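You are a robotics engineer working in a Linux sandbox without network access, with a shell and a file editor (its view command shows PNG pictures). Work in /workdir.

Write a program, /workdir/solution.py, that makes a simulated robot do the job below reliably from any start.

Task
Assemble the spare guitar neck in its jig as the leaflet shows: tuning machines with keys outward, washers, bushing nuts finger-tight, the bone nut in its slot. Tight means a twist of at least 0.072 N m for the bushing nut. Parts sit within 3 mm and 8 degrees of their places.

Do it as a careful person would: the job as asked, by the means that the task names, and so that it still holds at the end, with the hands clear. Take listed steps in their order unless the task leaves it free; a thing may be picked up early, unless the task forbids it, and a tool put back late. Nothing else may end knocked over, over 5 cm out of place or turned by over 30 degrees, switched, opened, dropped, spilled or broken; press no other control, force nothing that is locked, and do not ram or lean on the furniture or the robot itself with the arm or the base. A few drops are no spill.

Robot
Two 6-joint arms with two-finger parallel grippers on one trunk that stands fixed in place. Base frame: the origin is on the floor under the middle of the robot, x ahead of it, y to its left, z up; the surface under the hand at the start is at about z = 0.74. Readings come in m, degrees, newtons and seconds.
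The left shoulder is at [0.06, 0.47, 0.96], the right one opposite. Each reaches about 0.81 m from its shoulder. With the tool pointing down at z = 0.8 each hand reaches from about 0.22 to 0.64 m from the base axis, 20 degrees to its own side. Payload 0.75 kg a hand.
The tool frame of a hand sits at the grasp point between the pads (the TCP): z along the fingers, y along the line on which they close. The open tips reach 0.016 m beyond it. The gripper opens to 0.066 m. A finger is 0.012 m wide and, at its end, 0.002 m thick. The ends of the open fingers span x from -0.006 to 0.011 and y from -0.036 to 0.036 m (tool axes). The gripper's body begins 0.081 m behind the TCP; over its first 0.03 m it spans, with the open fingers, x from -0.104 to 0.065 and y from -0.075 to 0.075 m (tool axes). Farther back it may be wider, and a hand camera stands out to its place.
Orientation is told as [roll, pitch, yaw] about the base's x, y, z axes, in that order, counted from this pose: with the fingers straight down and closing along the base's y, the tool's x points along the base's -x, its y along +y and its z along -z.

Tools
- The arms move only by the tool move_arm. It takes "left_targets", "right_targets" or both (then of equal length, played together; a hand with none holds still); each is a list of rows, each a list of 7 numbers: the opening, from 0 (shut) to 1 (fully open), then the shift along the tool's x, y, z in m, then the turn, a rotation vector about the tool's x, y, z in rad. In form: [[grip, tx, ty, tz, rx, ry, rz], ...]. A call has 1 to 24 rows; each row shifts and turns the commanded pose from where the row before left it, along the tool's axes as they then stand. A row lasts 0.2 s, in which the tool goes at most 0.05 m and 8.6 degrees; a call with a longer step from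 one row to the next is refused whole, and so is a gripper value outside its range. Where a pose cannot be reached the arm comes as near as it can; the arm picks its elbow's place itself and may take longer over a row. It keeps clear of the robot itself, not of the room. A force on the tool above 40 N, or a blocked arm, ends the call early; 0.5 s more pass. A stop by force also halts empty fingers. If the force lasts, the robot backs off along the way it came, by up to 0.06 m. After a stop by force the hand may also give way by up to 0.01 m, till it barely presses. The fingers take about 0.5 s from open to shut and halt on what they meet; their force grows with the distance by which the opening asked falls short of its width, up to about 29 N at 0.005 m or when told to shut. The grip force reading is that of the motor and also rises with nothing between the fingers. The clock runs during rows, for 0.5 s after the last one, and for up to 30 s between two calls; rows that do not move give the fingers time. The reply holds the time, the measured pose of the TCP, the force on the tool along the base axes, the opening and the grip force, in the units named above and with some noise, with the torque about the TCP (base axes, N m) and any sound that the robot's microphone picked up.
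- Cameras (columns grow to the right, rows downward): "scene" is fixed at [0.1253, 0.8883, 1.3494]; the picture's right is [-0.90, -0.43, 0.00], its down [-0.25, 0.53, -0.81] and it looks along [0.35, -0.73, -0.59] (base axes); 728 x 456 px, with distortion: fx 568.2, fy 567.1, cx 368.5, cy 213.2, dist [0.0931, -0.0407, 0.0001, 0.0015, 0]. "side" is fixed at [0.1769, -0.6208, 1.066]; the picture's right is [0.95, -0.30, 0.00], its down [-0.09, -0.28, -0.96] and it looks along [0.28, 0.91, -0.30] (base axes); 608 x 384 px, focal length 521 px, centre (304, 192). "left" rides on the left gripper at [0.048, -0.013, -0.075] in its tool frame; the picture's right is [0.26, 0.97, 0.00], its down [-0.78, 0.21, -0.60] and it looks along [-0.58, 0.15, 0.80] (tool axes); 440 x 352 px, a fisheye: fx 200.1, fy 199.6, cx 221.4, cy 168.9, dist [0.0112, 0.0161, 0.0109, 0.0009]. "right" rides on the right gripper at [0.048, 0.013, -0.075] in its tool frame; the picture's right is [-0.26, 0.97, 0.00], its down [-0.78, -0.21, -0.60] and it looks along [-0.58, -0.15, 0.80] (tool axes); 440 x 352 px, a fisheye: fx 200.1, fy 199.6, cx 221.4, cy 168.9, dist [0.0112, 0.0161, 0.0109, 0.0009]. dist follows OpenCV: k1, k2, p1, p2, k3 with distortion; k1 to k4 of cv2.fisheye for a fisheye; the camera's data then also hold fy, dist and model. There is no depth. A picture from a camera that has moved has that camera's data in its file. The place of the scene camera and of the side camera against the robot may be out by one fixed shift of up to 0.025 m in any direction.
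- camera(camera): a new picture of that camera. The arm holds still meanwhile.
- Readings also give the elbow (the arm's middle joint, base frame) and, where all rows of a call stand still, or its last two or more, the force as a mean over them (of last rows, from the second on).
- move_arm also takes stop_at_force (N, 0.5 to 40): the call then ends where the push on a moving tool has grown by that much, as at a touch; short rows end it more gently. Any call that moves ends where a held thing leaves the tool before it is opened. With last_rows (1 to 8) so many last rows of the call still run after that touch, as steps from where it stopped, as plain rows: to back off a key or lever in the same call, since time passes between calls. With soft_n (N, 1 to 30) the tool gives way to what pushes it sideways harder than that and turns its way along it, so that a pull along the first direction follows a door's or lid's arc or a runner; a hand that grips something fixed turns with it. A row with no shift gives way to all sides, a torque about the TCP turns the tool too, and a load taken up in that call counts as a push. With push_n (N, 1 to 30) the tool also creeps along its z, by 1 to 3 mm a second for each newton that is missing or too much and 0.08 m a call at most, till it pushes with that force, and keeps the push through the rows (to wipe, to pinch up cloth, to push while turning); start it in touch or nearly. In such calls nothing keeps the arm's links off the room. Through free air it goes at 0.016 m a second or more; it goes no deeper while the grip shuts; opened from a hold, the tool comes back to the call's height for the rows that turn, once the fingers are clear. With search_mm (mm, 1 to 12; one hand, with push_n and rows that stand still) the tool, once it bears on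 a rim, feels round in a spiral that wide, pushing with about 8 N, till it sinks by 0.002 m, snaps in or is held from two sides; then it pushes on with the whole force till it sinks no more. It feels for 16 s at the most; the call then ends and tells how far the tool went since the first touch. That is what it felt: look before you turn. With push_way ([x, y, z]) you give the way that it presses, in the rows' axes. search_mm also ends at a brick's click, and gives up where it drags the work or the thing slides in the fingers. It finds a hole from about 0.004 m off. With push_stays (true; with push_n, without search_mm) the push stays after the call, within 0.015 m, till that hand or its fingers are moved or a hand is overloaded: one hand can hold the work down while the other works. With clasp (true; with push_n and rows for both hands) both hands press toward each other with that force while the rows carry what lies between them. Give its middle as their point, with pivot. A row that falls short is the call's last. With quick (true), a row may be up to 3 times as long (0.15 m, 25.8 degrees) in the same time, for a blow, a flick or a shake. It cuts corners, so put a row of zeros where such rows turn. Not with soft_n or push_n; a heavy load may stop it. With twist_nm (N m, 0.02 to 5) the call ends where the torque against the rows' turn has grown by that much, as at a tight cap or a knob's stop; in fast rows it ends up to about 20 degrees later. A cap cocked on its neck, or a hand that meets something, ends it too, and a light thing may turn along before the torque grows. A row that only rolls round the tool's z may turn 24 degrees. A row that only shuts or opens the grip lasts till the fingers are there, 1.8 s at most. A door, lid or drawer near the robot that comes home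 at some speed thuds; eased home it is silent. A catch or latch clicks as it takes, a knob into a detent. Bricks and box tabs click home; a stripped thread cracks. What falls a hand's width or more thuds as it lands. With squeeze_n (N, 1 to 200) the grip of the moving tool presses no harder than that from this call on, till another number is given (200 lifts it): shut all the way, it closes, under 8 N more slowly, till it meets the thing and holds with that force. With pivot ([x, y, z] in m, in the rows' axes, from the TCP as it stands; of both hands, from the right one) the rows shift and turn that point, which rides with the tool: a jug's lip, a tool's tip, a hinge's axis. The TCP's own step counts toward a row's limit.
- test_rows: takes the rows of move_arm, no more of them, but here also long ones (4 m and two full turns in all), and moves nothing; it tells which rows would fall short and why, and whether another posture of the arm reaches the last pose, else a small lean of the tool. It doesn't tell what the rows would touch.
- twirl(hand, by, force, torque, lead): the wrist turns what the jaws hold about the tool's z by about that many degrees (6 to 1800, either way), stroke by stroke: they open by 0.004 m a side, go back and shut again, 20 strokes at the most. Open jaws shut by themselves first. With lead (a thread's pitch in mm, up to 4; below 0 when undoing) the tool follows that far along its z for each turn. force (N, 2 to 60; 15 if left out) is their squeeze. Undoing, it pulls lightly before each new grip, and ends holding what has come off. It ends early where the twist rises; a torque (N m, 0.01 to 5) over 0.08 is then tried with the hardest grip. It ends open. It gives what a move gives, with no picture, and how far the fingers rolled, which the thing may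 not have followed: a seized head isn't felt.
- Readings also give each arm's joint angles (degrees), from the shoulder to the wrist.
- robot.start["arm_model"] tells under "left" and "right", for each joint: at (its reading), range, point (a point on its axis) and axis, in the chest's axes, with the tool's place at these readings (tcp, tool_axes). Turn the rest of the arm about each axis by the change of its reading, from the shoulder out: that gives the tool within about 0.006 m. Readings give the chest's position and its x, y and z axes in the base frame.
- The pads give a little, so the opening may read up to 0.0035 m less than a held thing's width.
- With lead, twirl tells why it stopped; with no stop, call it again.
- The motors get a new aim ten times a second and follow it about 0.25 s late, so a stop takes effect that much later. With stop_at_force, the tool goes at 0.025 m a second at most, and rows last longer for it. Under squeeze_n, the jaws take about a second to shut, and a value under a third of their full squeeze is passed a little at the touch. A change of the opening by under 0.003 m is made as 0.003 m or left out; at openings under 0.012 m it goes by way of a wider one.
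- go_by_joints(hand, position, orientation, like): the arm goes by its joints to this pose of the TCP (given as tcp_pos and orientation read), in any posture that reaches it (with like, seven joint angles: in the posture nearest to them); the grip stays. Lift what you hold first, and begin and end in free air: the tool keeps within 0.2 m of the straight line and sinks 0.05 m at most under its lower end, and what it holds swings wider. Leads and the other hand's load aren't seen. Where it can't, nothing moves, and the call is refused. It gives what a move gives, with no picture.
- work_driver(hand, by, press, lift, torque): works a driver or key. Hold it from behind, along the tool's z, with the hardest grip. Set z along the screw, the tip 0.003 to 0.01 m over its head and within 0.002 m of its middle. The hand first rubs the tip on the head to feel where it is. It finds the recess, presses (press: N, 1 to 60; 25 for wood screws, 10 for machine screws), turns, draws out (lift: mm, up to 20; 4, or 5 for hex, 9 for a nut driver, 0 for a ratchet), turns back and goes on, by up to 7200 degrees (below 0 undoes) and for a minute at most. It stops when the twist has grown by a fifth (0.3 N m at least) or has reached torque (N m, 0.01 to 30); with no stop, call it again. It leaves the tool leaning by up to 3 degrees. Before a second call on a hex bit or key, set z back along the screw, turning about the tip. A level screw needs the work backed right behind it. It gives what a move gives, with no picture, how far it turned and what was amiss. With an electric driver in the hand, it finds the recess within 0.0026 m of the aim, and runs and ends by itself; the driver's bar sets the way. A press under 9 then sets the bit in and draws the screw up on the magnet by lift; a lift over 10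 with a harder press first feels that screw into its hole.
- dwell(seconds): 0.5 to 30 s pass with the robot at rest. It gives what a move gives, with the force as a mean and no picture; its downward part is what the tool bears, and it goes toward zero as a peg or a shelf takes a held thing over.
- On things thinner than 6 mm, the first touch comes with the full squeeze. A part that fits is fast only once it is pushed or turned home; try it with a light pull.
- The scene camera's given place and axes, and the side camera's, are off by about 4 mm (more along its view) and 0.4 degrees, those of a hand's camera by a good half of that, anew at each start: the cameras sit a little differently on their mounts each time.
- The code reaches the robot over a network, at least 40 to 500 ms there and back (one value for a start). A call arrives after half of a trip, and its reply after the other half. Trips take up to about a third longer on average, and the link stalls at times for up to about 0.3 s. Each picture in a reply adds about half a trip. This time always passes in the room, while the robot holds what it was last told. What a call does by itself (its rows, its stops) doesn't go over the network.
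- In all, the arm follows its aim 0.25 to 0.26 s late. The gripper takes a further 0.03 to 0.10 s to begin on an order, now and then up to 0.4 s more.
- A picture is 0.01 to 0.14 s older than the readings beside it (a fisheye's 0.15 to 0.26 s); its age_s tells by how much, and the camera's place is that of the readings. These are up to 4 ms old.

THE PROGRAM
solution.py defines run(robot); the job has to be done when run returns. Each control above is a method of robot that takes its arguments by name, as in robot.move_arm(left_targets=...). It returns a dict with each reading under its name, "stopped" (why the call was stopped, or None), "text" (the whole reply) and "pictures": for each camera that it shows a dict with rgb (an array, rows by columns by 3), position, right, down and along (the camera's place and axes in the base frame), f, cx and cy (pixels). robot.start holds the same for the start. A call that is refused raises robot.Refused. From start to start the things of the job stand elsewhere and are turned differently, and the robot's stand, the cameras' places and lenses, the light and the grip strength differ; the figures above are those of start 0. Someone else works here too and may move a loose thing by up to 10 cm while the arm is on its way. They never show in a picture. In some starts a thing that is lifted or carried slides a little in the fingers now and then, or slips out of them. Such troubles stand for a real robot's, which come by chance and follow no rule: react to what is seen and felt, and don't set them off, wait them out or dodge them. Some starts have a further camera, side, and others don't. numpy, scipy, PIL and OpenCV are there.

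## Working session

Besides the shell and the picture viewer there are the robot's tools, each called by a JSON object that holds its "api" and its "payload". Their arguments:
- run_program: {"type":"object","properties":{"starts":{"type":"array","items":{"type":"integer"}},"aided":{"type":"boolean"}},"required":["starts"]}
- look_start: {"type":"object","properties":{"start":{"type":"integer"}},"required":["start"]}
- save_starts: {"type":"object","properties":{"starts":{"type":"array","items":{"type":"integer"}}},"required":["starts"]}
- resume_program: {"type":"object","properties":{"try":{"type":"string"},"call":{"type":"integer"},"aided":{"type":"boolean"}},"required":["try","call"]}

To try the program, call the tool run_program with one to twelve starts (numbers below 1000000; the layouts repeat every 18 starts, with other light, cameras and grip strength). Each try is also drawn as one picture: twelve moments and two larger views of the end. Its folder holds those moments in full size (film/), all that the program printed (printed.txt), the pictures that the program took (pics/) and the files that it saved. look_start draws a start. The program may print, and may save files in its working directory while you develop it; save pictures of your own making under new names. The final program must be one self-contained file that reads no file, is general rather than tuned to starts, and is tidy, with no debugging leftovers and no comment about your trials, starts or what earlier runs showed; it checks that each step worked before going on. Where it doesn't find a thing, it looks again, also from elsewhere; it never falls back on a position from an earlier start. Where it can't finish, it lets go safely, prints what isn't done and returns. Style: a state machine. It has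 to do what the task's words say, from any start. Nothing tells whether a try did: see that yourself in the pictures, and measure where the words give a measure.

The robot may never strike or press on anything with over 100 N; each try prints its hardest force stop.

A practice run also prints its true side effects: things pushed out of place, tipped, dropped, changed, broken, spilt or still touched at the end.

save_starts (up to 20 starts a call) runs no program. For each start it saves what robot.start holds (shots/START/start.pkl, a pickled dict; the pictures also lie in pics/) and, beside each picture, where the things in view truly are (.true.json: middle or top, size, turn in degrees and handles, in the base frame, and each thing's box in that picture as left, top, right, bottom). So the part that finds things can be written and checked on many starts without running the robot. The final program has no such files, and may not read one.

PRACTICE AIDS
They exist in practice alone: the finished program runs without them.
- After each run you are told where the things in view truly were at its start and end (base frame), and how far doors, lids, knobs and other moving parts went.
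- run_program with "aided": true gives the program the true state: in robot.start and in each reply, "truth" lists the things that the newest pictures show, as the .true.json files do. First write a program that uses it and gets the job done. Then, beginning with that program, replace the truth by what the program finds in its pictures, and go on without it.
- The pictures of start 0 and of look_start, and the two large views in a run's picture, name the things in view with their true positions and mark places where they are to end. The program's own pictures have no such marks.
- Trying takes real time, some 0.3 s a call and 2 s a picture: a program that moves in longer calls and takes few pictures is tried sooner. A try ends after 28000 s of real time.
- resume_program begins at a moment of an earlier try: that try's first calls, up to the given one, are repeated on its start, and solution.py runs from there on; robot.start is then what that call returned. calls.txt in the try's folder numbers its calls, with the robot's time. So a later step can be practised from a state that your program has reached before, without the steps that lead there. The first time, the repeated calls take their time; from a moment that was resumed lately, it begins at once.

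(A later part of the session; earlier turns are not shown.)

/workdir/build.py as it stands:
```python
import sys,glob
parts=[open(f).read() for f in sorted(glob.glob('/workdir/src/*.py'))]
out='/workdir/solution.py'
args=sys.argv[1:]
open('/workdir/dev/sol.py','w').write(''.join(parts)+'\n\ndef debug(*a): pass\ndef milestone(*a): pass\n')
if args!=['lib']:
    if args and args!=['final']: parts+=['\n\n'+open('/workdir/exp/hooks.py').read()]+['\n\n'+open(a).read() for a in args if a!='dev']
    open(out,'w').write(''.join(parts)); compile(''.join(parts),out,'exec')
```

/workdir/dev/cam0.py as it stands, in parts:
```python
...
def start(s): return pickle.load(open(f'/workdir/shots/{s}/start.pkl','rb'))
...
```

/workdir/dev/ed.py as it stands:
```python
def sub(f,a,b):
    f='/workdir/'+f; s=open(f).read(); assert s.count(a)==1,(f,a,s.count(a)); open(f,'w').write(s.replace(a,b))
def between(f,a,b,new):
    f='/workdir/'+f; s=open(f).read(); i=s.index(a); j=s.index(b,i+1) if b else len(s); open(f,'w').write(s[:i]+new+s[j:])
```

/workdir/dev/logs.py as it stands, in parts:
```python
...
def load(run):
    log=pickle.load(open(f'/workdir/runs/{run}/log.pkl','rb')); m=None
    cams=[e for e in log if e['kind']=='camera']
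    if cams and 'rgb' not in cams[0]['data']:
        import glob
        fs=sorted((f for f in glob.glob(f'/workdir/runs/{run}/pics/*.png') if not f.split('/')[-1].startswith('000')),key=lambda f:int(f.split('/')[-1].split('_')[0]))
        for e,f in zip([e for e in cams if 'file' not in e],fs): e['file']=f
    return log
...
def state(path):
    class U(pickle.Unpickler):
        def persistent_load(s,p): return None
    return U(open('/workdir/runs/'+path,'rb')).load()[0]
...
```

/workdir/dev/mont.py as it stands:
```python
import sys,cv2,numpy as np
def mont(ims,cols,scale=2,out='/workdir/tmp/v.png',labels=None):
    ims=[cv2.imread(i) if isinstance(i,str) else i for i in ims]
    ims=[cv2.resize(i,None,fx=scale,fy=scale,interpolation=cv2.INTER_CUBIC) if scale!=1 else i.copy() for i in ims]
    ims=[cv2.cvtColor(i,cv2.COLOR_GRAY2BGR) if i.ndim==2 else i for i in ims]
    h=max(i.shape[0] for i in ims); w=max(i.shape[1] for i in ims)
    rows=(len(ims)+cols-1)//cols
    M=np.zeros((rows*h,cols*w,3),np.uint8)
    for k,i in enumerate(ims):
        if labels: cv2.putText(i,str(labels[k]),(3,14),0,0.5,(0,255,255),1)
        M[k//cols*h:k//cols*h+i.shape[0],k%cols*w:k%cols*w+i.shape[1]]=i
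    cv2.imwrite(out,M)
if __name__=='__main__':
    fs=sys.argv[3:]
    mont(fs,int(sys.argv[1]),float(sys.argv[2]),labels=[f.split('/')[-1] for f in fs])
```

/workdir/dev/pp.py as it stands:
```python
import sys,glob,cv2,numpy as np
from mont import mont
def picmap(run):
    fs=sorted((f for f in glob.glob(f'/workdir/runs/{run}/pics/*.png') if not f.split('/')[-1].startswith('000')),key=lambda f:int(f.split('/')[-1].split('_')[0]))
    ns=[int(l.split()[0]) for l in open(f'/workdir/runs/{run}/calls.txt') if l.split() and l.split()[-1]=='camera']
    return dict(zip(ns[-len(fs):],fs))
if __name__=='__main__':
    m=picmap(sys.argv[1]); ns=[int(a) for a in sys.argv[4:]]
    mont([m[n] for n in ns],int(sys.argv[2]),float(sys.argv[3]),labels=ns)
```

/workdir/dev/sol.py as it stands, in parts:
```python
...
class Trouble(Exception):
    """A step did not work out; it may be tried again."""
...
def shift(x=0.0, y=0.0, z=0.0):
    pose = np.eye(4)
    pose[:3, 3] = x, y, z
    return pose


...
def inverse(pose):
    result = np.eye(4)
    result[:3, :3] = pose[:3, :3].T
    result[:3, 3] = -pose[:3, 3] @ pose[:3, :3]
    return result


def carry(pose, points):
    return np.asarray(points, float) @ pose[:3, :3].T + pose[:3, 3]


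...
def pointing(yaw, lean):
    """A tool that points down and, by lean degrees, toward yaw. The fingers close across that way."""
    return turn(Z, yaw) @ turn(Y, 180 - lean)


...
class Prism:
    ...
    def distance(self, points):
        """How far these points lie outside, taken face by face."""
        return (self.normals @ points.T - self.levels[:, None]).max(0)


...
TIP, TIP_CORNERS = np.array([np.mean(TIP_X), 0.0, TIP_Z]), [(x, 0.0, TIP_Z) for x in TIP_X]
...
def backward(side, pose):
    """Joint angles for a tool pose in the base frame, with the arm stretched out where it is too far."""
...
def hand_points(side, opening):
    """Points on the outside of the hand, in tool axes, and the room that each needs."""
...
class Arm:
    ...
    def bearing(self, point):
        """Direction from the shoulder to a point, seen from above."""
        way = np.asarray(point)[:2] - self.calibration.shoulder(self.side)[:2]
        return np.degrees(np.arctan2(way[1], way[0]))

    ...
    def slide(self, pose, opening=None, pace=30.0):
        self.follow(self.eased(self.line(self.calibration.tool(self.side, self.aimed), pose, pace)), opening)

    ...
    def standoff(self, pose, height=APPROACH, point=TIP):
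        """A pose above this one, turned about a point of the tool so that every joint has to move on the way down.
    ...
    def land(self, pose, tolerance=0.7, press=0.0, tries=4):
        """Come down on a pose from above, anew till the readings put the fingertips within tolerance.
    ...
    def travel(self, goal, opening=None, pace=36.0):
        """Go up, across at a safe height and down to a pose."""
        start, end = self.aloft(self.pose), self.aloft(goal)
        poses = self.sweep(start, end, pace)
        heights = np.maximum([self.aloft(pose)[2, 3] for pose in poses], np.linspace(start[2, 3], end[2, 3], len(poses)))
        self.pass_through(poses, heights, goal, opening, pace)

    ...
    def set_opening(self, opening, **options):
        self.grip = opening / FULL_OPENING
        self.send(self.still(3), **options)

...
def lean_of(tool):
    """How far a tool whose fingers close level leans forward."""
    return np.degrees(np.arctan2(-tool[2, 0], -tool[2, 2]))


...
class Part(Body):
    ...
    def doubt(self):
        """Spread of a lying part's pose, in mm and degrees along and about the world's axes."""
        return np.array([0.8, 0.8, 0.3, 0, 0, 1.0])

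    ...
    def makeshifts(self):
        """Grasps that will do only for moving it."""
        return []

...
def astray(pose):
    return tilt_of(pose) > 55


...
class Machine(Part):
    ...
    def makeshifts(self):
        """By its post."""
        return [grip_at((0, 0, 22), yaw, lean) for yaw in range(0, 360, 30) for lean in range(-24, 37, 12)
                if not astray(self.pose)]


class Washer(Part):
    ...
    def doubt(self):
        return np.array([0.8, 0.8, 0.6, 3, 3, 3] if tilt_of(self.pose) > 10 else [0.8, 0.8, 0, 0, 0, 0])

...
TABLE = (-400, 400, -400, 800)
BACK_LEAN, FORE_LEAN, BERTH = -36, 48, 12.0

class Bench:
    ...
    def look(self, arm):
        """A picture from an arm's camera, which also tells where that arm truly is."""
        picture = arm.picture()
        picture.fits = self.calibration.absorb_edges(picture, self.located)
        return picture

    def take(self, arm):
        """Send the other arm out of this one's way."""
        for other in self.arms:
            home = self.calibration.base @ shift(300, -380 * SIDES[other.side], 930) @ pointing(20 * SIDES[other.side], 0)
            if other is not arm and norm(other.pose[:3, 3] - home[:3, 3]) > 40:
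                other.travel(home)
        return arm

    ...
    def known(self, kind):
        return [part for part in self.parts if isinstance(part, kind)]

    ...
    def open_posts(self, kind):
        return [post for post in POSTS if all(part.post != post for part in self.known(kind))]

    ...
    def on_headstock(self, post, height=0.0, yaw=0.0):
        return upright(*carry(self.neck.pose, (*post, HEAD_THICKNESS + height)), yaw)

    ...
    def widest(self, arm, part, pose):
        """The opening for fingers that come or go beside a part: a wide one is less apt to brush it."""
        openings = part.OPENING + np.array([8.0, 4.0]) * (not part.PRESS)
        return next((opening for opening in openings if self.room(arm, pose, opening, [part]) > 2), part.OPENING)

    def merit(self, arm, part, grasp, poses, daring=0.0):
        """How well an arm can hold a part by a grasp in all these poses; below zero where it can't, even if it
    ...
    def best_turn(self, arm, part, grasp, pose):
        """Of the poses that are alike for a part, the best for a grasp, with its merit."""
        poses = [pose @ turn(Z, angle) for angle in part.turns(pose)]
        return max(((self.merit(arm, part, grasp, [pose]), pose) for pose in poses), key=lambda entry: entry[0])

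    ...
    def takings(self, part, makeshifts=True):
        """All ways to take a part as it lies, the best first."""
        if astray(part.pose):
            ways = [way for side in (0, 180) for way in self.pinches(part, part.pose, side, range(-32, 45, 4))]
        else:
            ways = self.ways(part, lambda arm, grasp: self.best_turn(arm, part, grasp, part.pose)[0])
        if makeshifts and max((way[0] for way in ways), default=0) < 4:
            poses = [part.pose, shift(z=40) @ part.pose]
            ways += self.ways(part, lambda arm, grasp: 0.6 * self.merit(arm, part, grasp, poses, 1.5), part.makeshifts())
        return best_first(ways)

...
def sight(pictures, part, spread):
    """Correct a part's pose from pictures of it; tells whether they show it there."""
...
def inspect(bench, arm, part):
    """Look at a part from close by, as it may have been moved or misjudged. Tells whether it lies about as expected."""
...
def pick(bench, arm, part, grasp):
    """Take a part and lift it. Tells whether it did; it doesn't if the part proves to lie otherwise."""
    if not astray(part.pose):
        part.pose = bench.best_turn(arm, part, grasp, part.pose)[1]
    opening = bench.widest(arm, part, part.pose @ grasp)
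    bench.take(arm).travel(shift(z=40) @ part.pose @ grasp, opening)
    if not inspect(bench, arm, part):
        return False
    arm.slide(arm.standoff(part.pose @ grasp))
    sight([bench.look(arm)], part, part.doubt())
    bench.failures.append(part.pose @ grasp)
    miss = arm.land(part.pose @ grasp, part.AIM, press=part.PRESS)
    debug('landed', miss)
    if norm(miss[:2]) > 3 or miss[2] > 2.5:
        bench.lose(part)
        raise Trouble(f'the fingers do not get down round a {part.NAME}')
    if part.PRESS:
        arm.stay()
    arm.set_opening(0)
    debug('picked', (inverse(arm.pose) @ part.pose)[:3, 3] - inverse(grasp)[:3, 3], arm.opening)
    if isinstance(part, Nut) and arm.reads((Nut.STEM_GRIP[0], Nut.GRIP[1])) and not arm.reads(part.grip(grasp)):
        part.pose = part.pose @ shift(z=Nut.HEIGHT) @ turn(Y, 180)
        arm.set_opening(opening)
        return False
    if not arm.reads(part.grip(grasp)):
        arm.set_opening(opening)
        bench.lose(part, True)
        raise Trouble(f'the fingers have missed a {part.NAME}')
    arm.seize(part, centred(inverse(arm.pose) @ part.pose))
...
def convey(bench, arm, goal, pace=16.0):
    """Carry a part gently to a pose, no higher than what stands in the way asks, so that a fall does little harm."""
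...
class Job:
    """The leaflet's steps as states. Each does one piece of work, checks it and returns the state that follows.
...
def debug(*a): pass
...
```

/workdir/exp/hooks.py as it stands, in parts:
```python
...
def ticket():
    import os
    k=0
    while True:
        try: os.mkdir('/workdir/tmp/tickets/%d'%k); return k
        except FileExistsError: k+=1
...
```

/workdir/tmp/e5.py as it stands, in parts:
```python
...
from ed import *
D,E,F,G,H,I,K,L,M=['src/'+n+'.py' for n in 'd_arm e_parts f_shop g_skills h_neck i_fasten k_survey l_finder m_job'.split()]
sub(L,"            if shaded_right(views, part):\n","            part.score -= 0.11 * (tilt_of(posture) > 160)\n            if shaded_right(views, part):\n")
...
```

View /workdir/tmp/v.png

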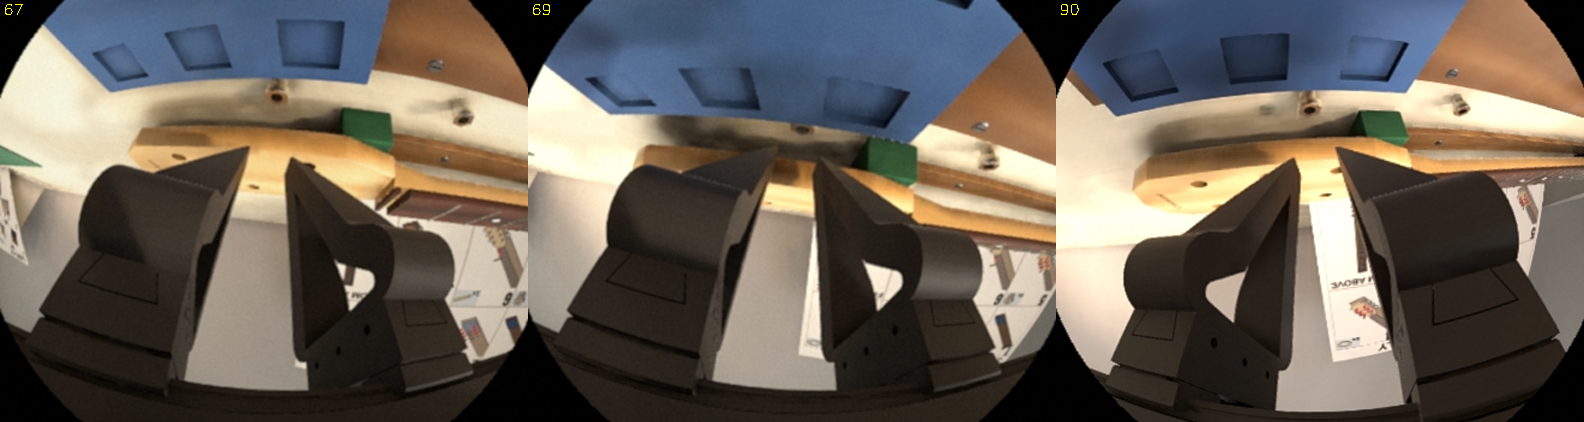

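```bash
cd /workdir && cat > tmp/t6.py <<'EOF'
from logs import *
log=load('058_start55'); b=state('057_start19/state_64.pkl').bench
for e in log:
    if 'n' in e and 69<=e['n']<=86 and 'pose' in e and e['kind']!='camera':
        T=e['pose']; pts,need=hand_points(e['side'],18); W=carry(T,pts); r=[]
        for body in (b.jig,b.neck):
            d=np.min([p.distance(carry(inverse(body.pose),W)) for p in body.solids],0); i=d.argmin(); r.append((round(d[i],1),pts[i].round().tolist()))
        print(e['n'],e['kind'][:2],carry(T,TIP_CORNERS[1]).round(1),round(lean_of(T)),r,np.round(e['reply'][e['side']+'_ft_force']),np.degrees(e['joints']).round())
EOF
dev/py tmp/t6.py | sed 's/np.float64//g'
```

```text
70 mo [61.5 22.5 21.7] 44 [((7.8), [11.0, -17.0, 2.0]), ((8.4), [-2.0, 11.0, 16.0])] [-11.  14.   4.] [-52.  71.  35.  45.  47. -62.]
71 mo [63.3 25.6 15. ] 42 [((5.5), [12.0, -20.0, -5.0]), ((6.2), [-2.0, 11.0, 16.0])] [ 4. -6. -0.] [-51.  71.  36.  42.  46. -59.]
72 mo [63.2 25.6 14.7] 42 [((5.2), [12.0, -20.0, -5.0]), ((6.3), [-2.0, 11.0, 16.0])] [ 3. -4.  0.] [-51.  71.  36.  42.  46. -59.]
73 mo [58.2 25.  13.7] 46 [((2.9), [12.0, -20.0, -5.0]), ((12.1), [-2.0, 11.0, 16.0])] [ 11. -15.  -7.] [-53.  71.  37.  49.  47. -67.]
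74 mo [57.  24.3 12.1] 43 [((1.7), [11.0, -18.0, -0.0]), ((12.7), [-2.0, 11.0, 16.0])] [-5.  4. -0.] [-52.  71.  37.  45.  46. -63.]
75 mo [61.6 27.1 10.5] 42 [((1.9), [12.0, -20.0, -5.0]), ((7.8), [-2.0, 11.0, 16.0])] [-0. -1.  1.] [-51.  71.  36.  41.  45. -59.]
76 mo [60.7 25.1 20.2] 46 [((6.7), [11.0, -18.0, -0.0]), ((9.6), [-2.0, 11.0, 16.0])] [-2.  4.  0.] [-52.  71.  36.  48.  47. -66.]
77 mo [62.  28.  15.1] 44 [((5.1), [12.0, -20.0, -5.0]), ((8.0), [-2.0, 11.0, 16.0])] [-8. 11.  2.] [-52.  71.  36.  45.  47. -63.]
78 mo [62.5 28.4 10.5] 42 [((2.8), [12.0, -20.0, -5.0]), ((6.9), [-2.0, 11.0, 16.0])] [-6.  6.  2.] [-51.  71.  36.  41.  46. -58.]
79 mo [61.2 24.3 23. ] 46 [((8.3), [11.0, -17.0, 2.0]), ((9.2), [-2.0, 11.0, 16.0])] [-7. 10.  2.] [-53.  71.  36.  48.  48. -66.]
80 mo [62.8 27.  18.7] 44 [((7.6), [11.0, -18.0, -0.0]), ((7.1), [-2.0, 11.0, 16.0])] [-11.  14.   4.] [-52.  71.  36.  44.  47. -62.]
81 mo [63.3 27.9 12.8] 42 [((3.6), [12.0, -20.0, -5.0]), ((6.2), [-2.0, 11.0, 16.0])] [-3.  3.  2.] [-51.  71.  36.  41.  46. -58.]
82 mo [63.2 27.9 12.7] 42 [((3.6), [12.0, -20.0, -5.0]), ((6.2), [-2.0, 11.0, 16.0])] [-4.  4.  3.] [-51.  71.  36.  41.  46. -58.]
83 go [61.5 27.1 11.6] 41 [((2.6), [12.0, -20.0, -5.0]), ((7.8), [-2.0, 11.0, 16.0])] [ 0. -2. -1.] [-51.  71.  36.  40.  46. -57.]
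84 mo [61.  27.7 11.3] 41 [((2.3), [12.0, -20.0, -5.0]), ((8.3), [-2.0, 11.0, 16.0])] [-6.  7.  1.] [-51.  71.  36.  40.  46. -57.]
85 mo [59.1 27.6 79. ] 40 [((57.0), [8.0, -11.0, 16.0]), ((44.2), [8.0, -11.0, 16.0])] [ 0.  0. -5.] [-51.  64.  36.  36.  52. -52.]
86 mo [-233.2 -372.8  174.3] 0 [((239.2), [-29.0, 44.0, -60.0]), ((316.9), [-104.0, 24.0, -125.0])] [ 1.  2. -1.] [ 20. -15. 132.  -4.  64.   2.]
```

```bash
cd /workdir && sed -n 68,92p runs/058_start55/calls.txt | cut -c1-260; cat > tmp/t6.py <<'EOF'
from logs import *
log=load('058_start55')
for e in log:
    if 'n' in e and 65<=e['n']<=76 and 'command' in e:
        print(e['n'],np.degrees(backward(e['side'],e['command'])).round(1),np.degrees(e['joints']).round(1),e['reply']['left_joint angles'],(e.get('text') or '')[:200])
m=pickle.load(open('shots/0/start.pkl','rb'))['arm_model']['left']; print([j['range'] for j in m['joints']] if 'joints' in m else m)
EOF
dev/py tmp/t6.py
```

```text
68 135.4 s move_arm
69 135.5 s camera
70 136.7 s move_arm
71 137.8 s move_arm
72 138.6 s move_arm
73 139.7 s move_arm
74 140.7 s move_arm
75 141.8 s move_arm
76 142.8 s move_arm
77 143.8 s move_arm
78 144.9 s move_arm
79 145.9 s move_arm
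80 147.0 s move_arm
81 148.1 s move_arm
82 149.0 s move_arm
83 149.8 s go_by_joints
84 151.0 s move_arm
85 153.0 s move_arm
86 153.9 s move_arm
87 158.7 s move_arm
88 159.5 s go_by_joints
89 164.3 s move_arm
90 164.4 s camera
91 169.4 s move_arm
92 173.0 s move_arm
65 [ 19.7 -16.2 131.9  -3.7  63.5   1.7] [ 20.  -15.3 131.7  -3.8  64.    1.7] [26.4, -14.3, 0.0, 131.5, -3.0, 62.0, 2.5] 
66 [-48.1  62.5  43.3  31.   38.6 -40.6] [-48.3  62.9  44.4  30.6  38.7 -40. ] [48.3, 63.0, 0.0, 44.3, -30.5, 38.9, 39.9] 
68 [-51.3  67.2  40.   44.6  41.2 -58.7] [-50.9  67.8  40.9  44.4  41.2 -58.3] [50.9, 67.8, 0.0, 41.0, -44.4, 41.1, 58.3] 
70 [-52.4  71.5  31.1  44.3  49.2 -62.5] [-51.9  70.6  35.4  44.5  46.9 -62. ] [51.9, 70.6, 0.0, 35.4, -44.5, 46.9, 62.0] 
71 [-51.   72.3  30.   40.6  48.9 -57.9] [-51.   70.7  35.7  41.9  45.8 -59.1] [51.0, 70.8, 0.0, 35.5, -41.7, 46.0, 58.9] 
72 [-50.4  73.4  28.3  36.7  48.9 -53.6] [-51.   70.7  35.8  41.9  45.8 -59.1] [51.0, 70.8, 0.0, 35.5, -41.7, 46.0, 58.9] 
73 [-52.5  72.   30.4  44.4  49.6 -62.3] [-52.7  70.8  37.4  48.9  46.6 -67.1] [52.7, 70.9, 0.0, 37.3, -48.8, 46.8, 67.0] 
74 [-51.1  72.8  29.3  40.2  49.3 -57.5] [-52.1  70.6  36.9  44.9  46.4 -62.7] [52.1, 70.7, 0.0, 36.8, -44.9, 46.4, 62.7] 
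75 [-50.3  73.9  27.5  36.3  49.4 -53.2] [-50.9  70.6  36.5  41.4  45.5 -59. ] [50.9, 70.6, 0.0, 36.4, -41.4, 45.5, 59.0] 
76 [-52.4  72.7  29.1  44.   50.1 -61.7] [-52.5  70.6  36.4  48.1  47.4 -65.9] [52.5, 70.7, 0.0, 36.3, -48.1, 47.4, 65.8] 
{'at': [39.84, 4.77, 0.0, 83.35, 0.05, 93.08, 39.63], 'range': [[-175.0, 175.0], [-104.0, 70.0], [0.0, 0.0], [2.0, 178.0], [-175.0, 175.0], [-105.0, 126.0], [-175.0, 175.0]], 'point': [[0.06, 0.47, -0.048], [0.06, 0.47, 0.0], [0.06, 0.47, 0.0], [0.1247, 0.416, 0.294], [0.2782, 0.2879, 0.3006], [0.3549, 0.2239, 0.3039], [0.3532, 0.2252, 0.1992]], 'axis': [[0.0, 0.0, -1.0], [0.6407, 0.7678, 0.0], [0.0, 0.0, 0.0], [0.6407, 0.7678, 0.0], [-0.7674, 0.6403, -0.0329], [0.6407, 0.7678, -0.0008], [0.0165, -0.0127, 0.9998]], 'slides': [False, False, False, False, False, False, False], 'tcp': [0.3517, 0.2265, 0.1042], 'tool_axes': [[-0.9999, 0.0028, 0.0158], [0.003, 0.9999, 0.0127], [-0.0157, 0.0127, -0.9998]]}
```

```bash
cd /workdir && cat > tmp/e6.py <<'EOF'
import sys; sys.path.insert(0,'/workdir/dev')
from ed import *
D,E,F,G,H,I,K,L,M=['src/'+n+'.py' for n in 'd_arm e_parts f_shop g_skills h_neck i_fasten k_survey l_finder m_job'.split()]
between(G,"    if not astray(part.pose):\n        part.pose = bench.best_turn","    debug('landed'",'''    if not astray(part.pose):
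        part.pose = bench.best_turn(arm, part, grasp, part.pose)[1]
    planned, centre = part.pose @ grasp, part.centre

    def tool():
        """The tool at the part as it is now seen, but not turned along with it if that leaves it no room or reach."""
        grasps = grasp, inverse(part.pose) @ shift(*part.centre - centre) @ planned
        return part.pose @ max(grasps, key=lambda way: min(bench.merit(arm, part, way, [part.pose], DARING), 2.5))

    opening = bench.widest(arm, part, planned)
    bench.take(arm).travel(shift(z=40) @ planned, opening)
    if not inspect(bench, arm, part):
        return False
    arm.slide(arm.standoff(tool()))
    sight([bench.look(arm)], part, part.doubt())
    aim = tool()
    bench.failures.append(aim)
    miss = arm.land(aim, part.AIM, press=part.PRESS)
''')
sub(F,"poses, 1.5), part.makeshifts())","poses, DARING), part.makeshifts())")
sub(F,"BACK_LEAN, FORE_LEAN, BERTH = -36, 48, 12.0","BACK_LEAN, FORE_LEAN = -36, 48\nBERTH, DARING = 12.0, 1.5")
EOF
python3 tmp/e6.py && python3 build.py lib && cat > exp/a1.py <<'EOF'
import time as _time
_t0=_time.time()
Job.PATIENCE=6
def STOP(job):
    if _time.time()-_t0>72*60: print('wall clock cap'); return True
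_tighten=tighten_nut
def tighten_nut(bench,nut):
    if any(n.done for n in bench.known(Nut)): nut.done=True
    else: _tighten(bench,nut)
_K=[None]; _over=over_post
def over_post(b,arm,post):
    if _K[0] is None and isinstance(arm.load,Washer) and len(b.open_posts(Washer))<=3:
        _K[0]=k=ticket()
        if k%2==0:
            xy=[(0,20),(-22,22),(15,-18),(-5,45),(-66,10),(5,0)][k//2%6]; part=arm.load
            goal=shift(*xy,66)@pointing(arm.bearing(xy),22)@shift(*-arm.held[:3,3])
            convey(b,arm,goal); debug('practice drop',xy); arm.set_opening(arm.opening+6); raise Trouble('practice drop')
    _over(b,arm,post)
_react=Job.react
def react(self,t):
    r=_react(self,t); b=self.bench
    if self.troubles>self.PATIENCE and b.neck_seated:
        for kind in (Washer,Nut):
            if b.open_posts(kind):
                b.parts=[p for p in b.parts if not(isinstance(p,kind) and p.post is None)]
                for post in b.open_posts(kind):
                    w=kind(b.on_headstock(post)); w.post,w.done=post,True; b.parts.append(w); print('FORGED',kind.NAME,post)
                self.troubles=0; b.lost=[]; return self.recover
    return r
Job.react=react
EOF
rm -rf tmp/tickets; mkdir -p tmp/tickets; python3 build.py exp/a1.py; timeout 200 dev/py dev/mock.py 048_start11 049_start56 | cut -c1-200; cp -r src tmp/src_059
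```

```text
start11 found [6, 1, 6, 6] inverted 2 left 0 picks 28 cpu 26 t 1358 {} [] 
start56 found [6, 1, 6, 6] inverted 0 left 0 picks 27 cpu 29 t 1316 {('machines', 'left', 5): 7} [] 
```

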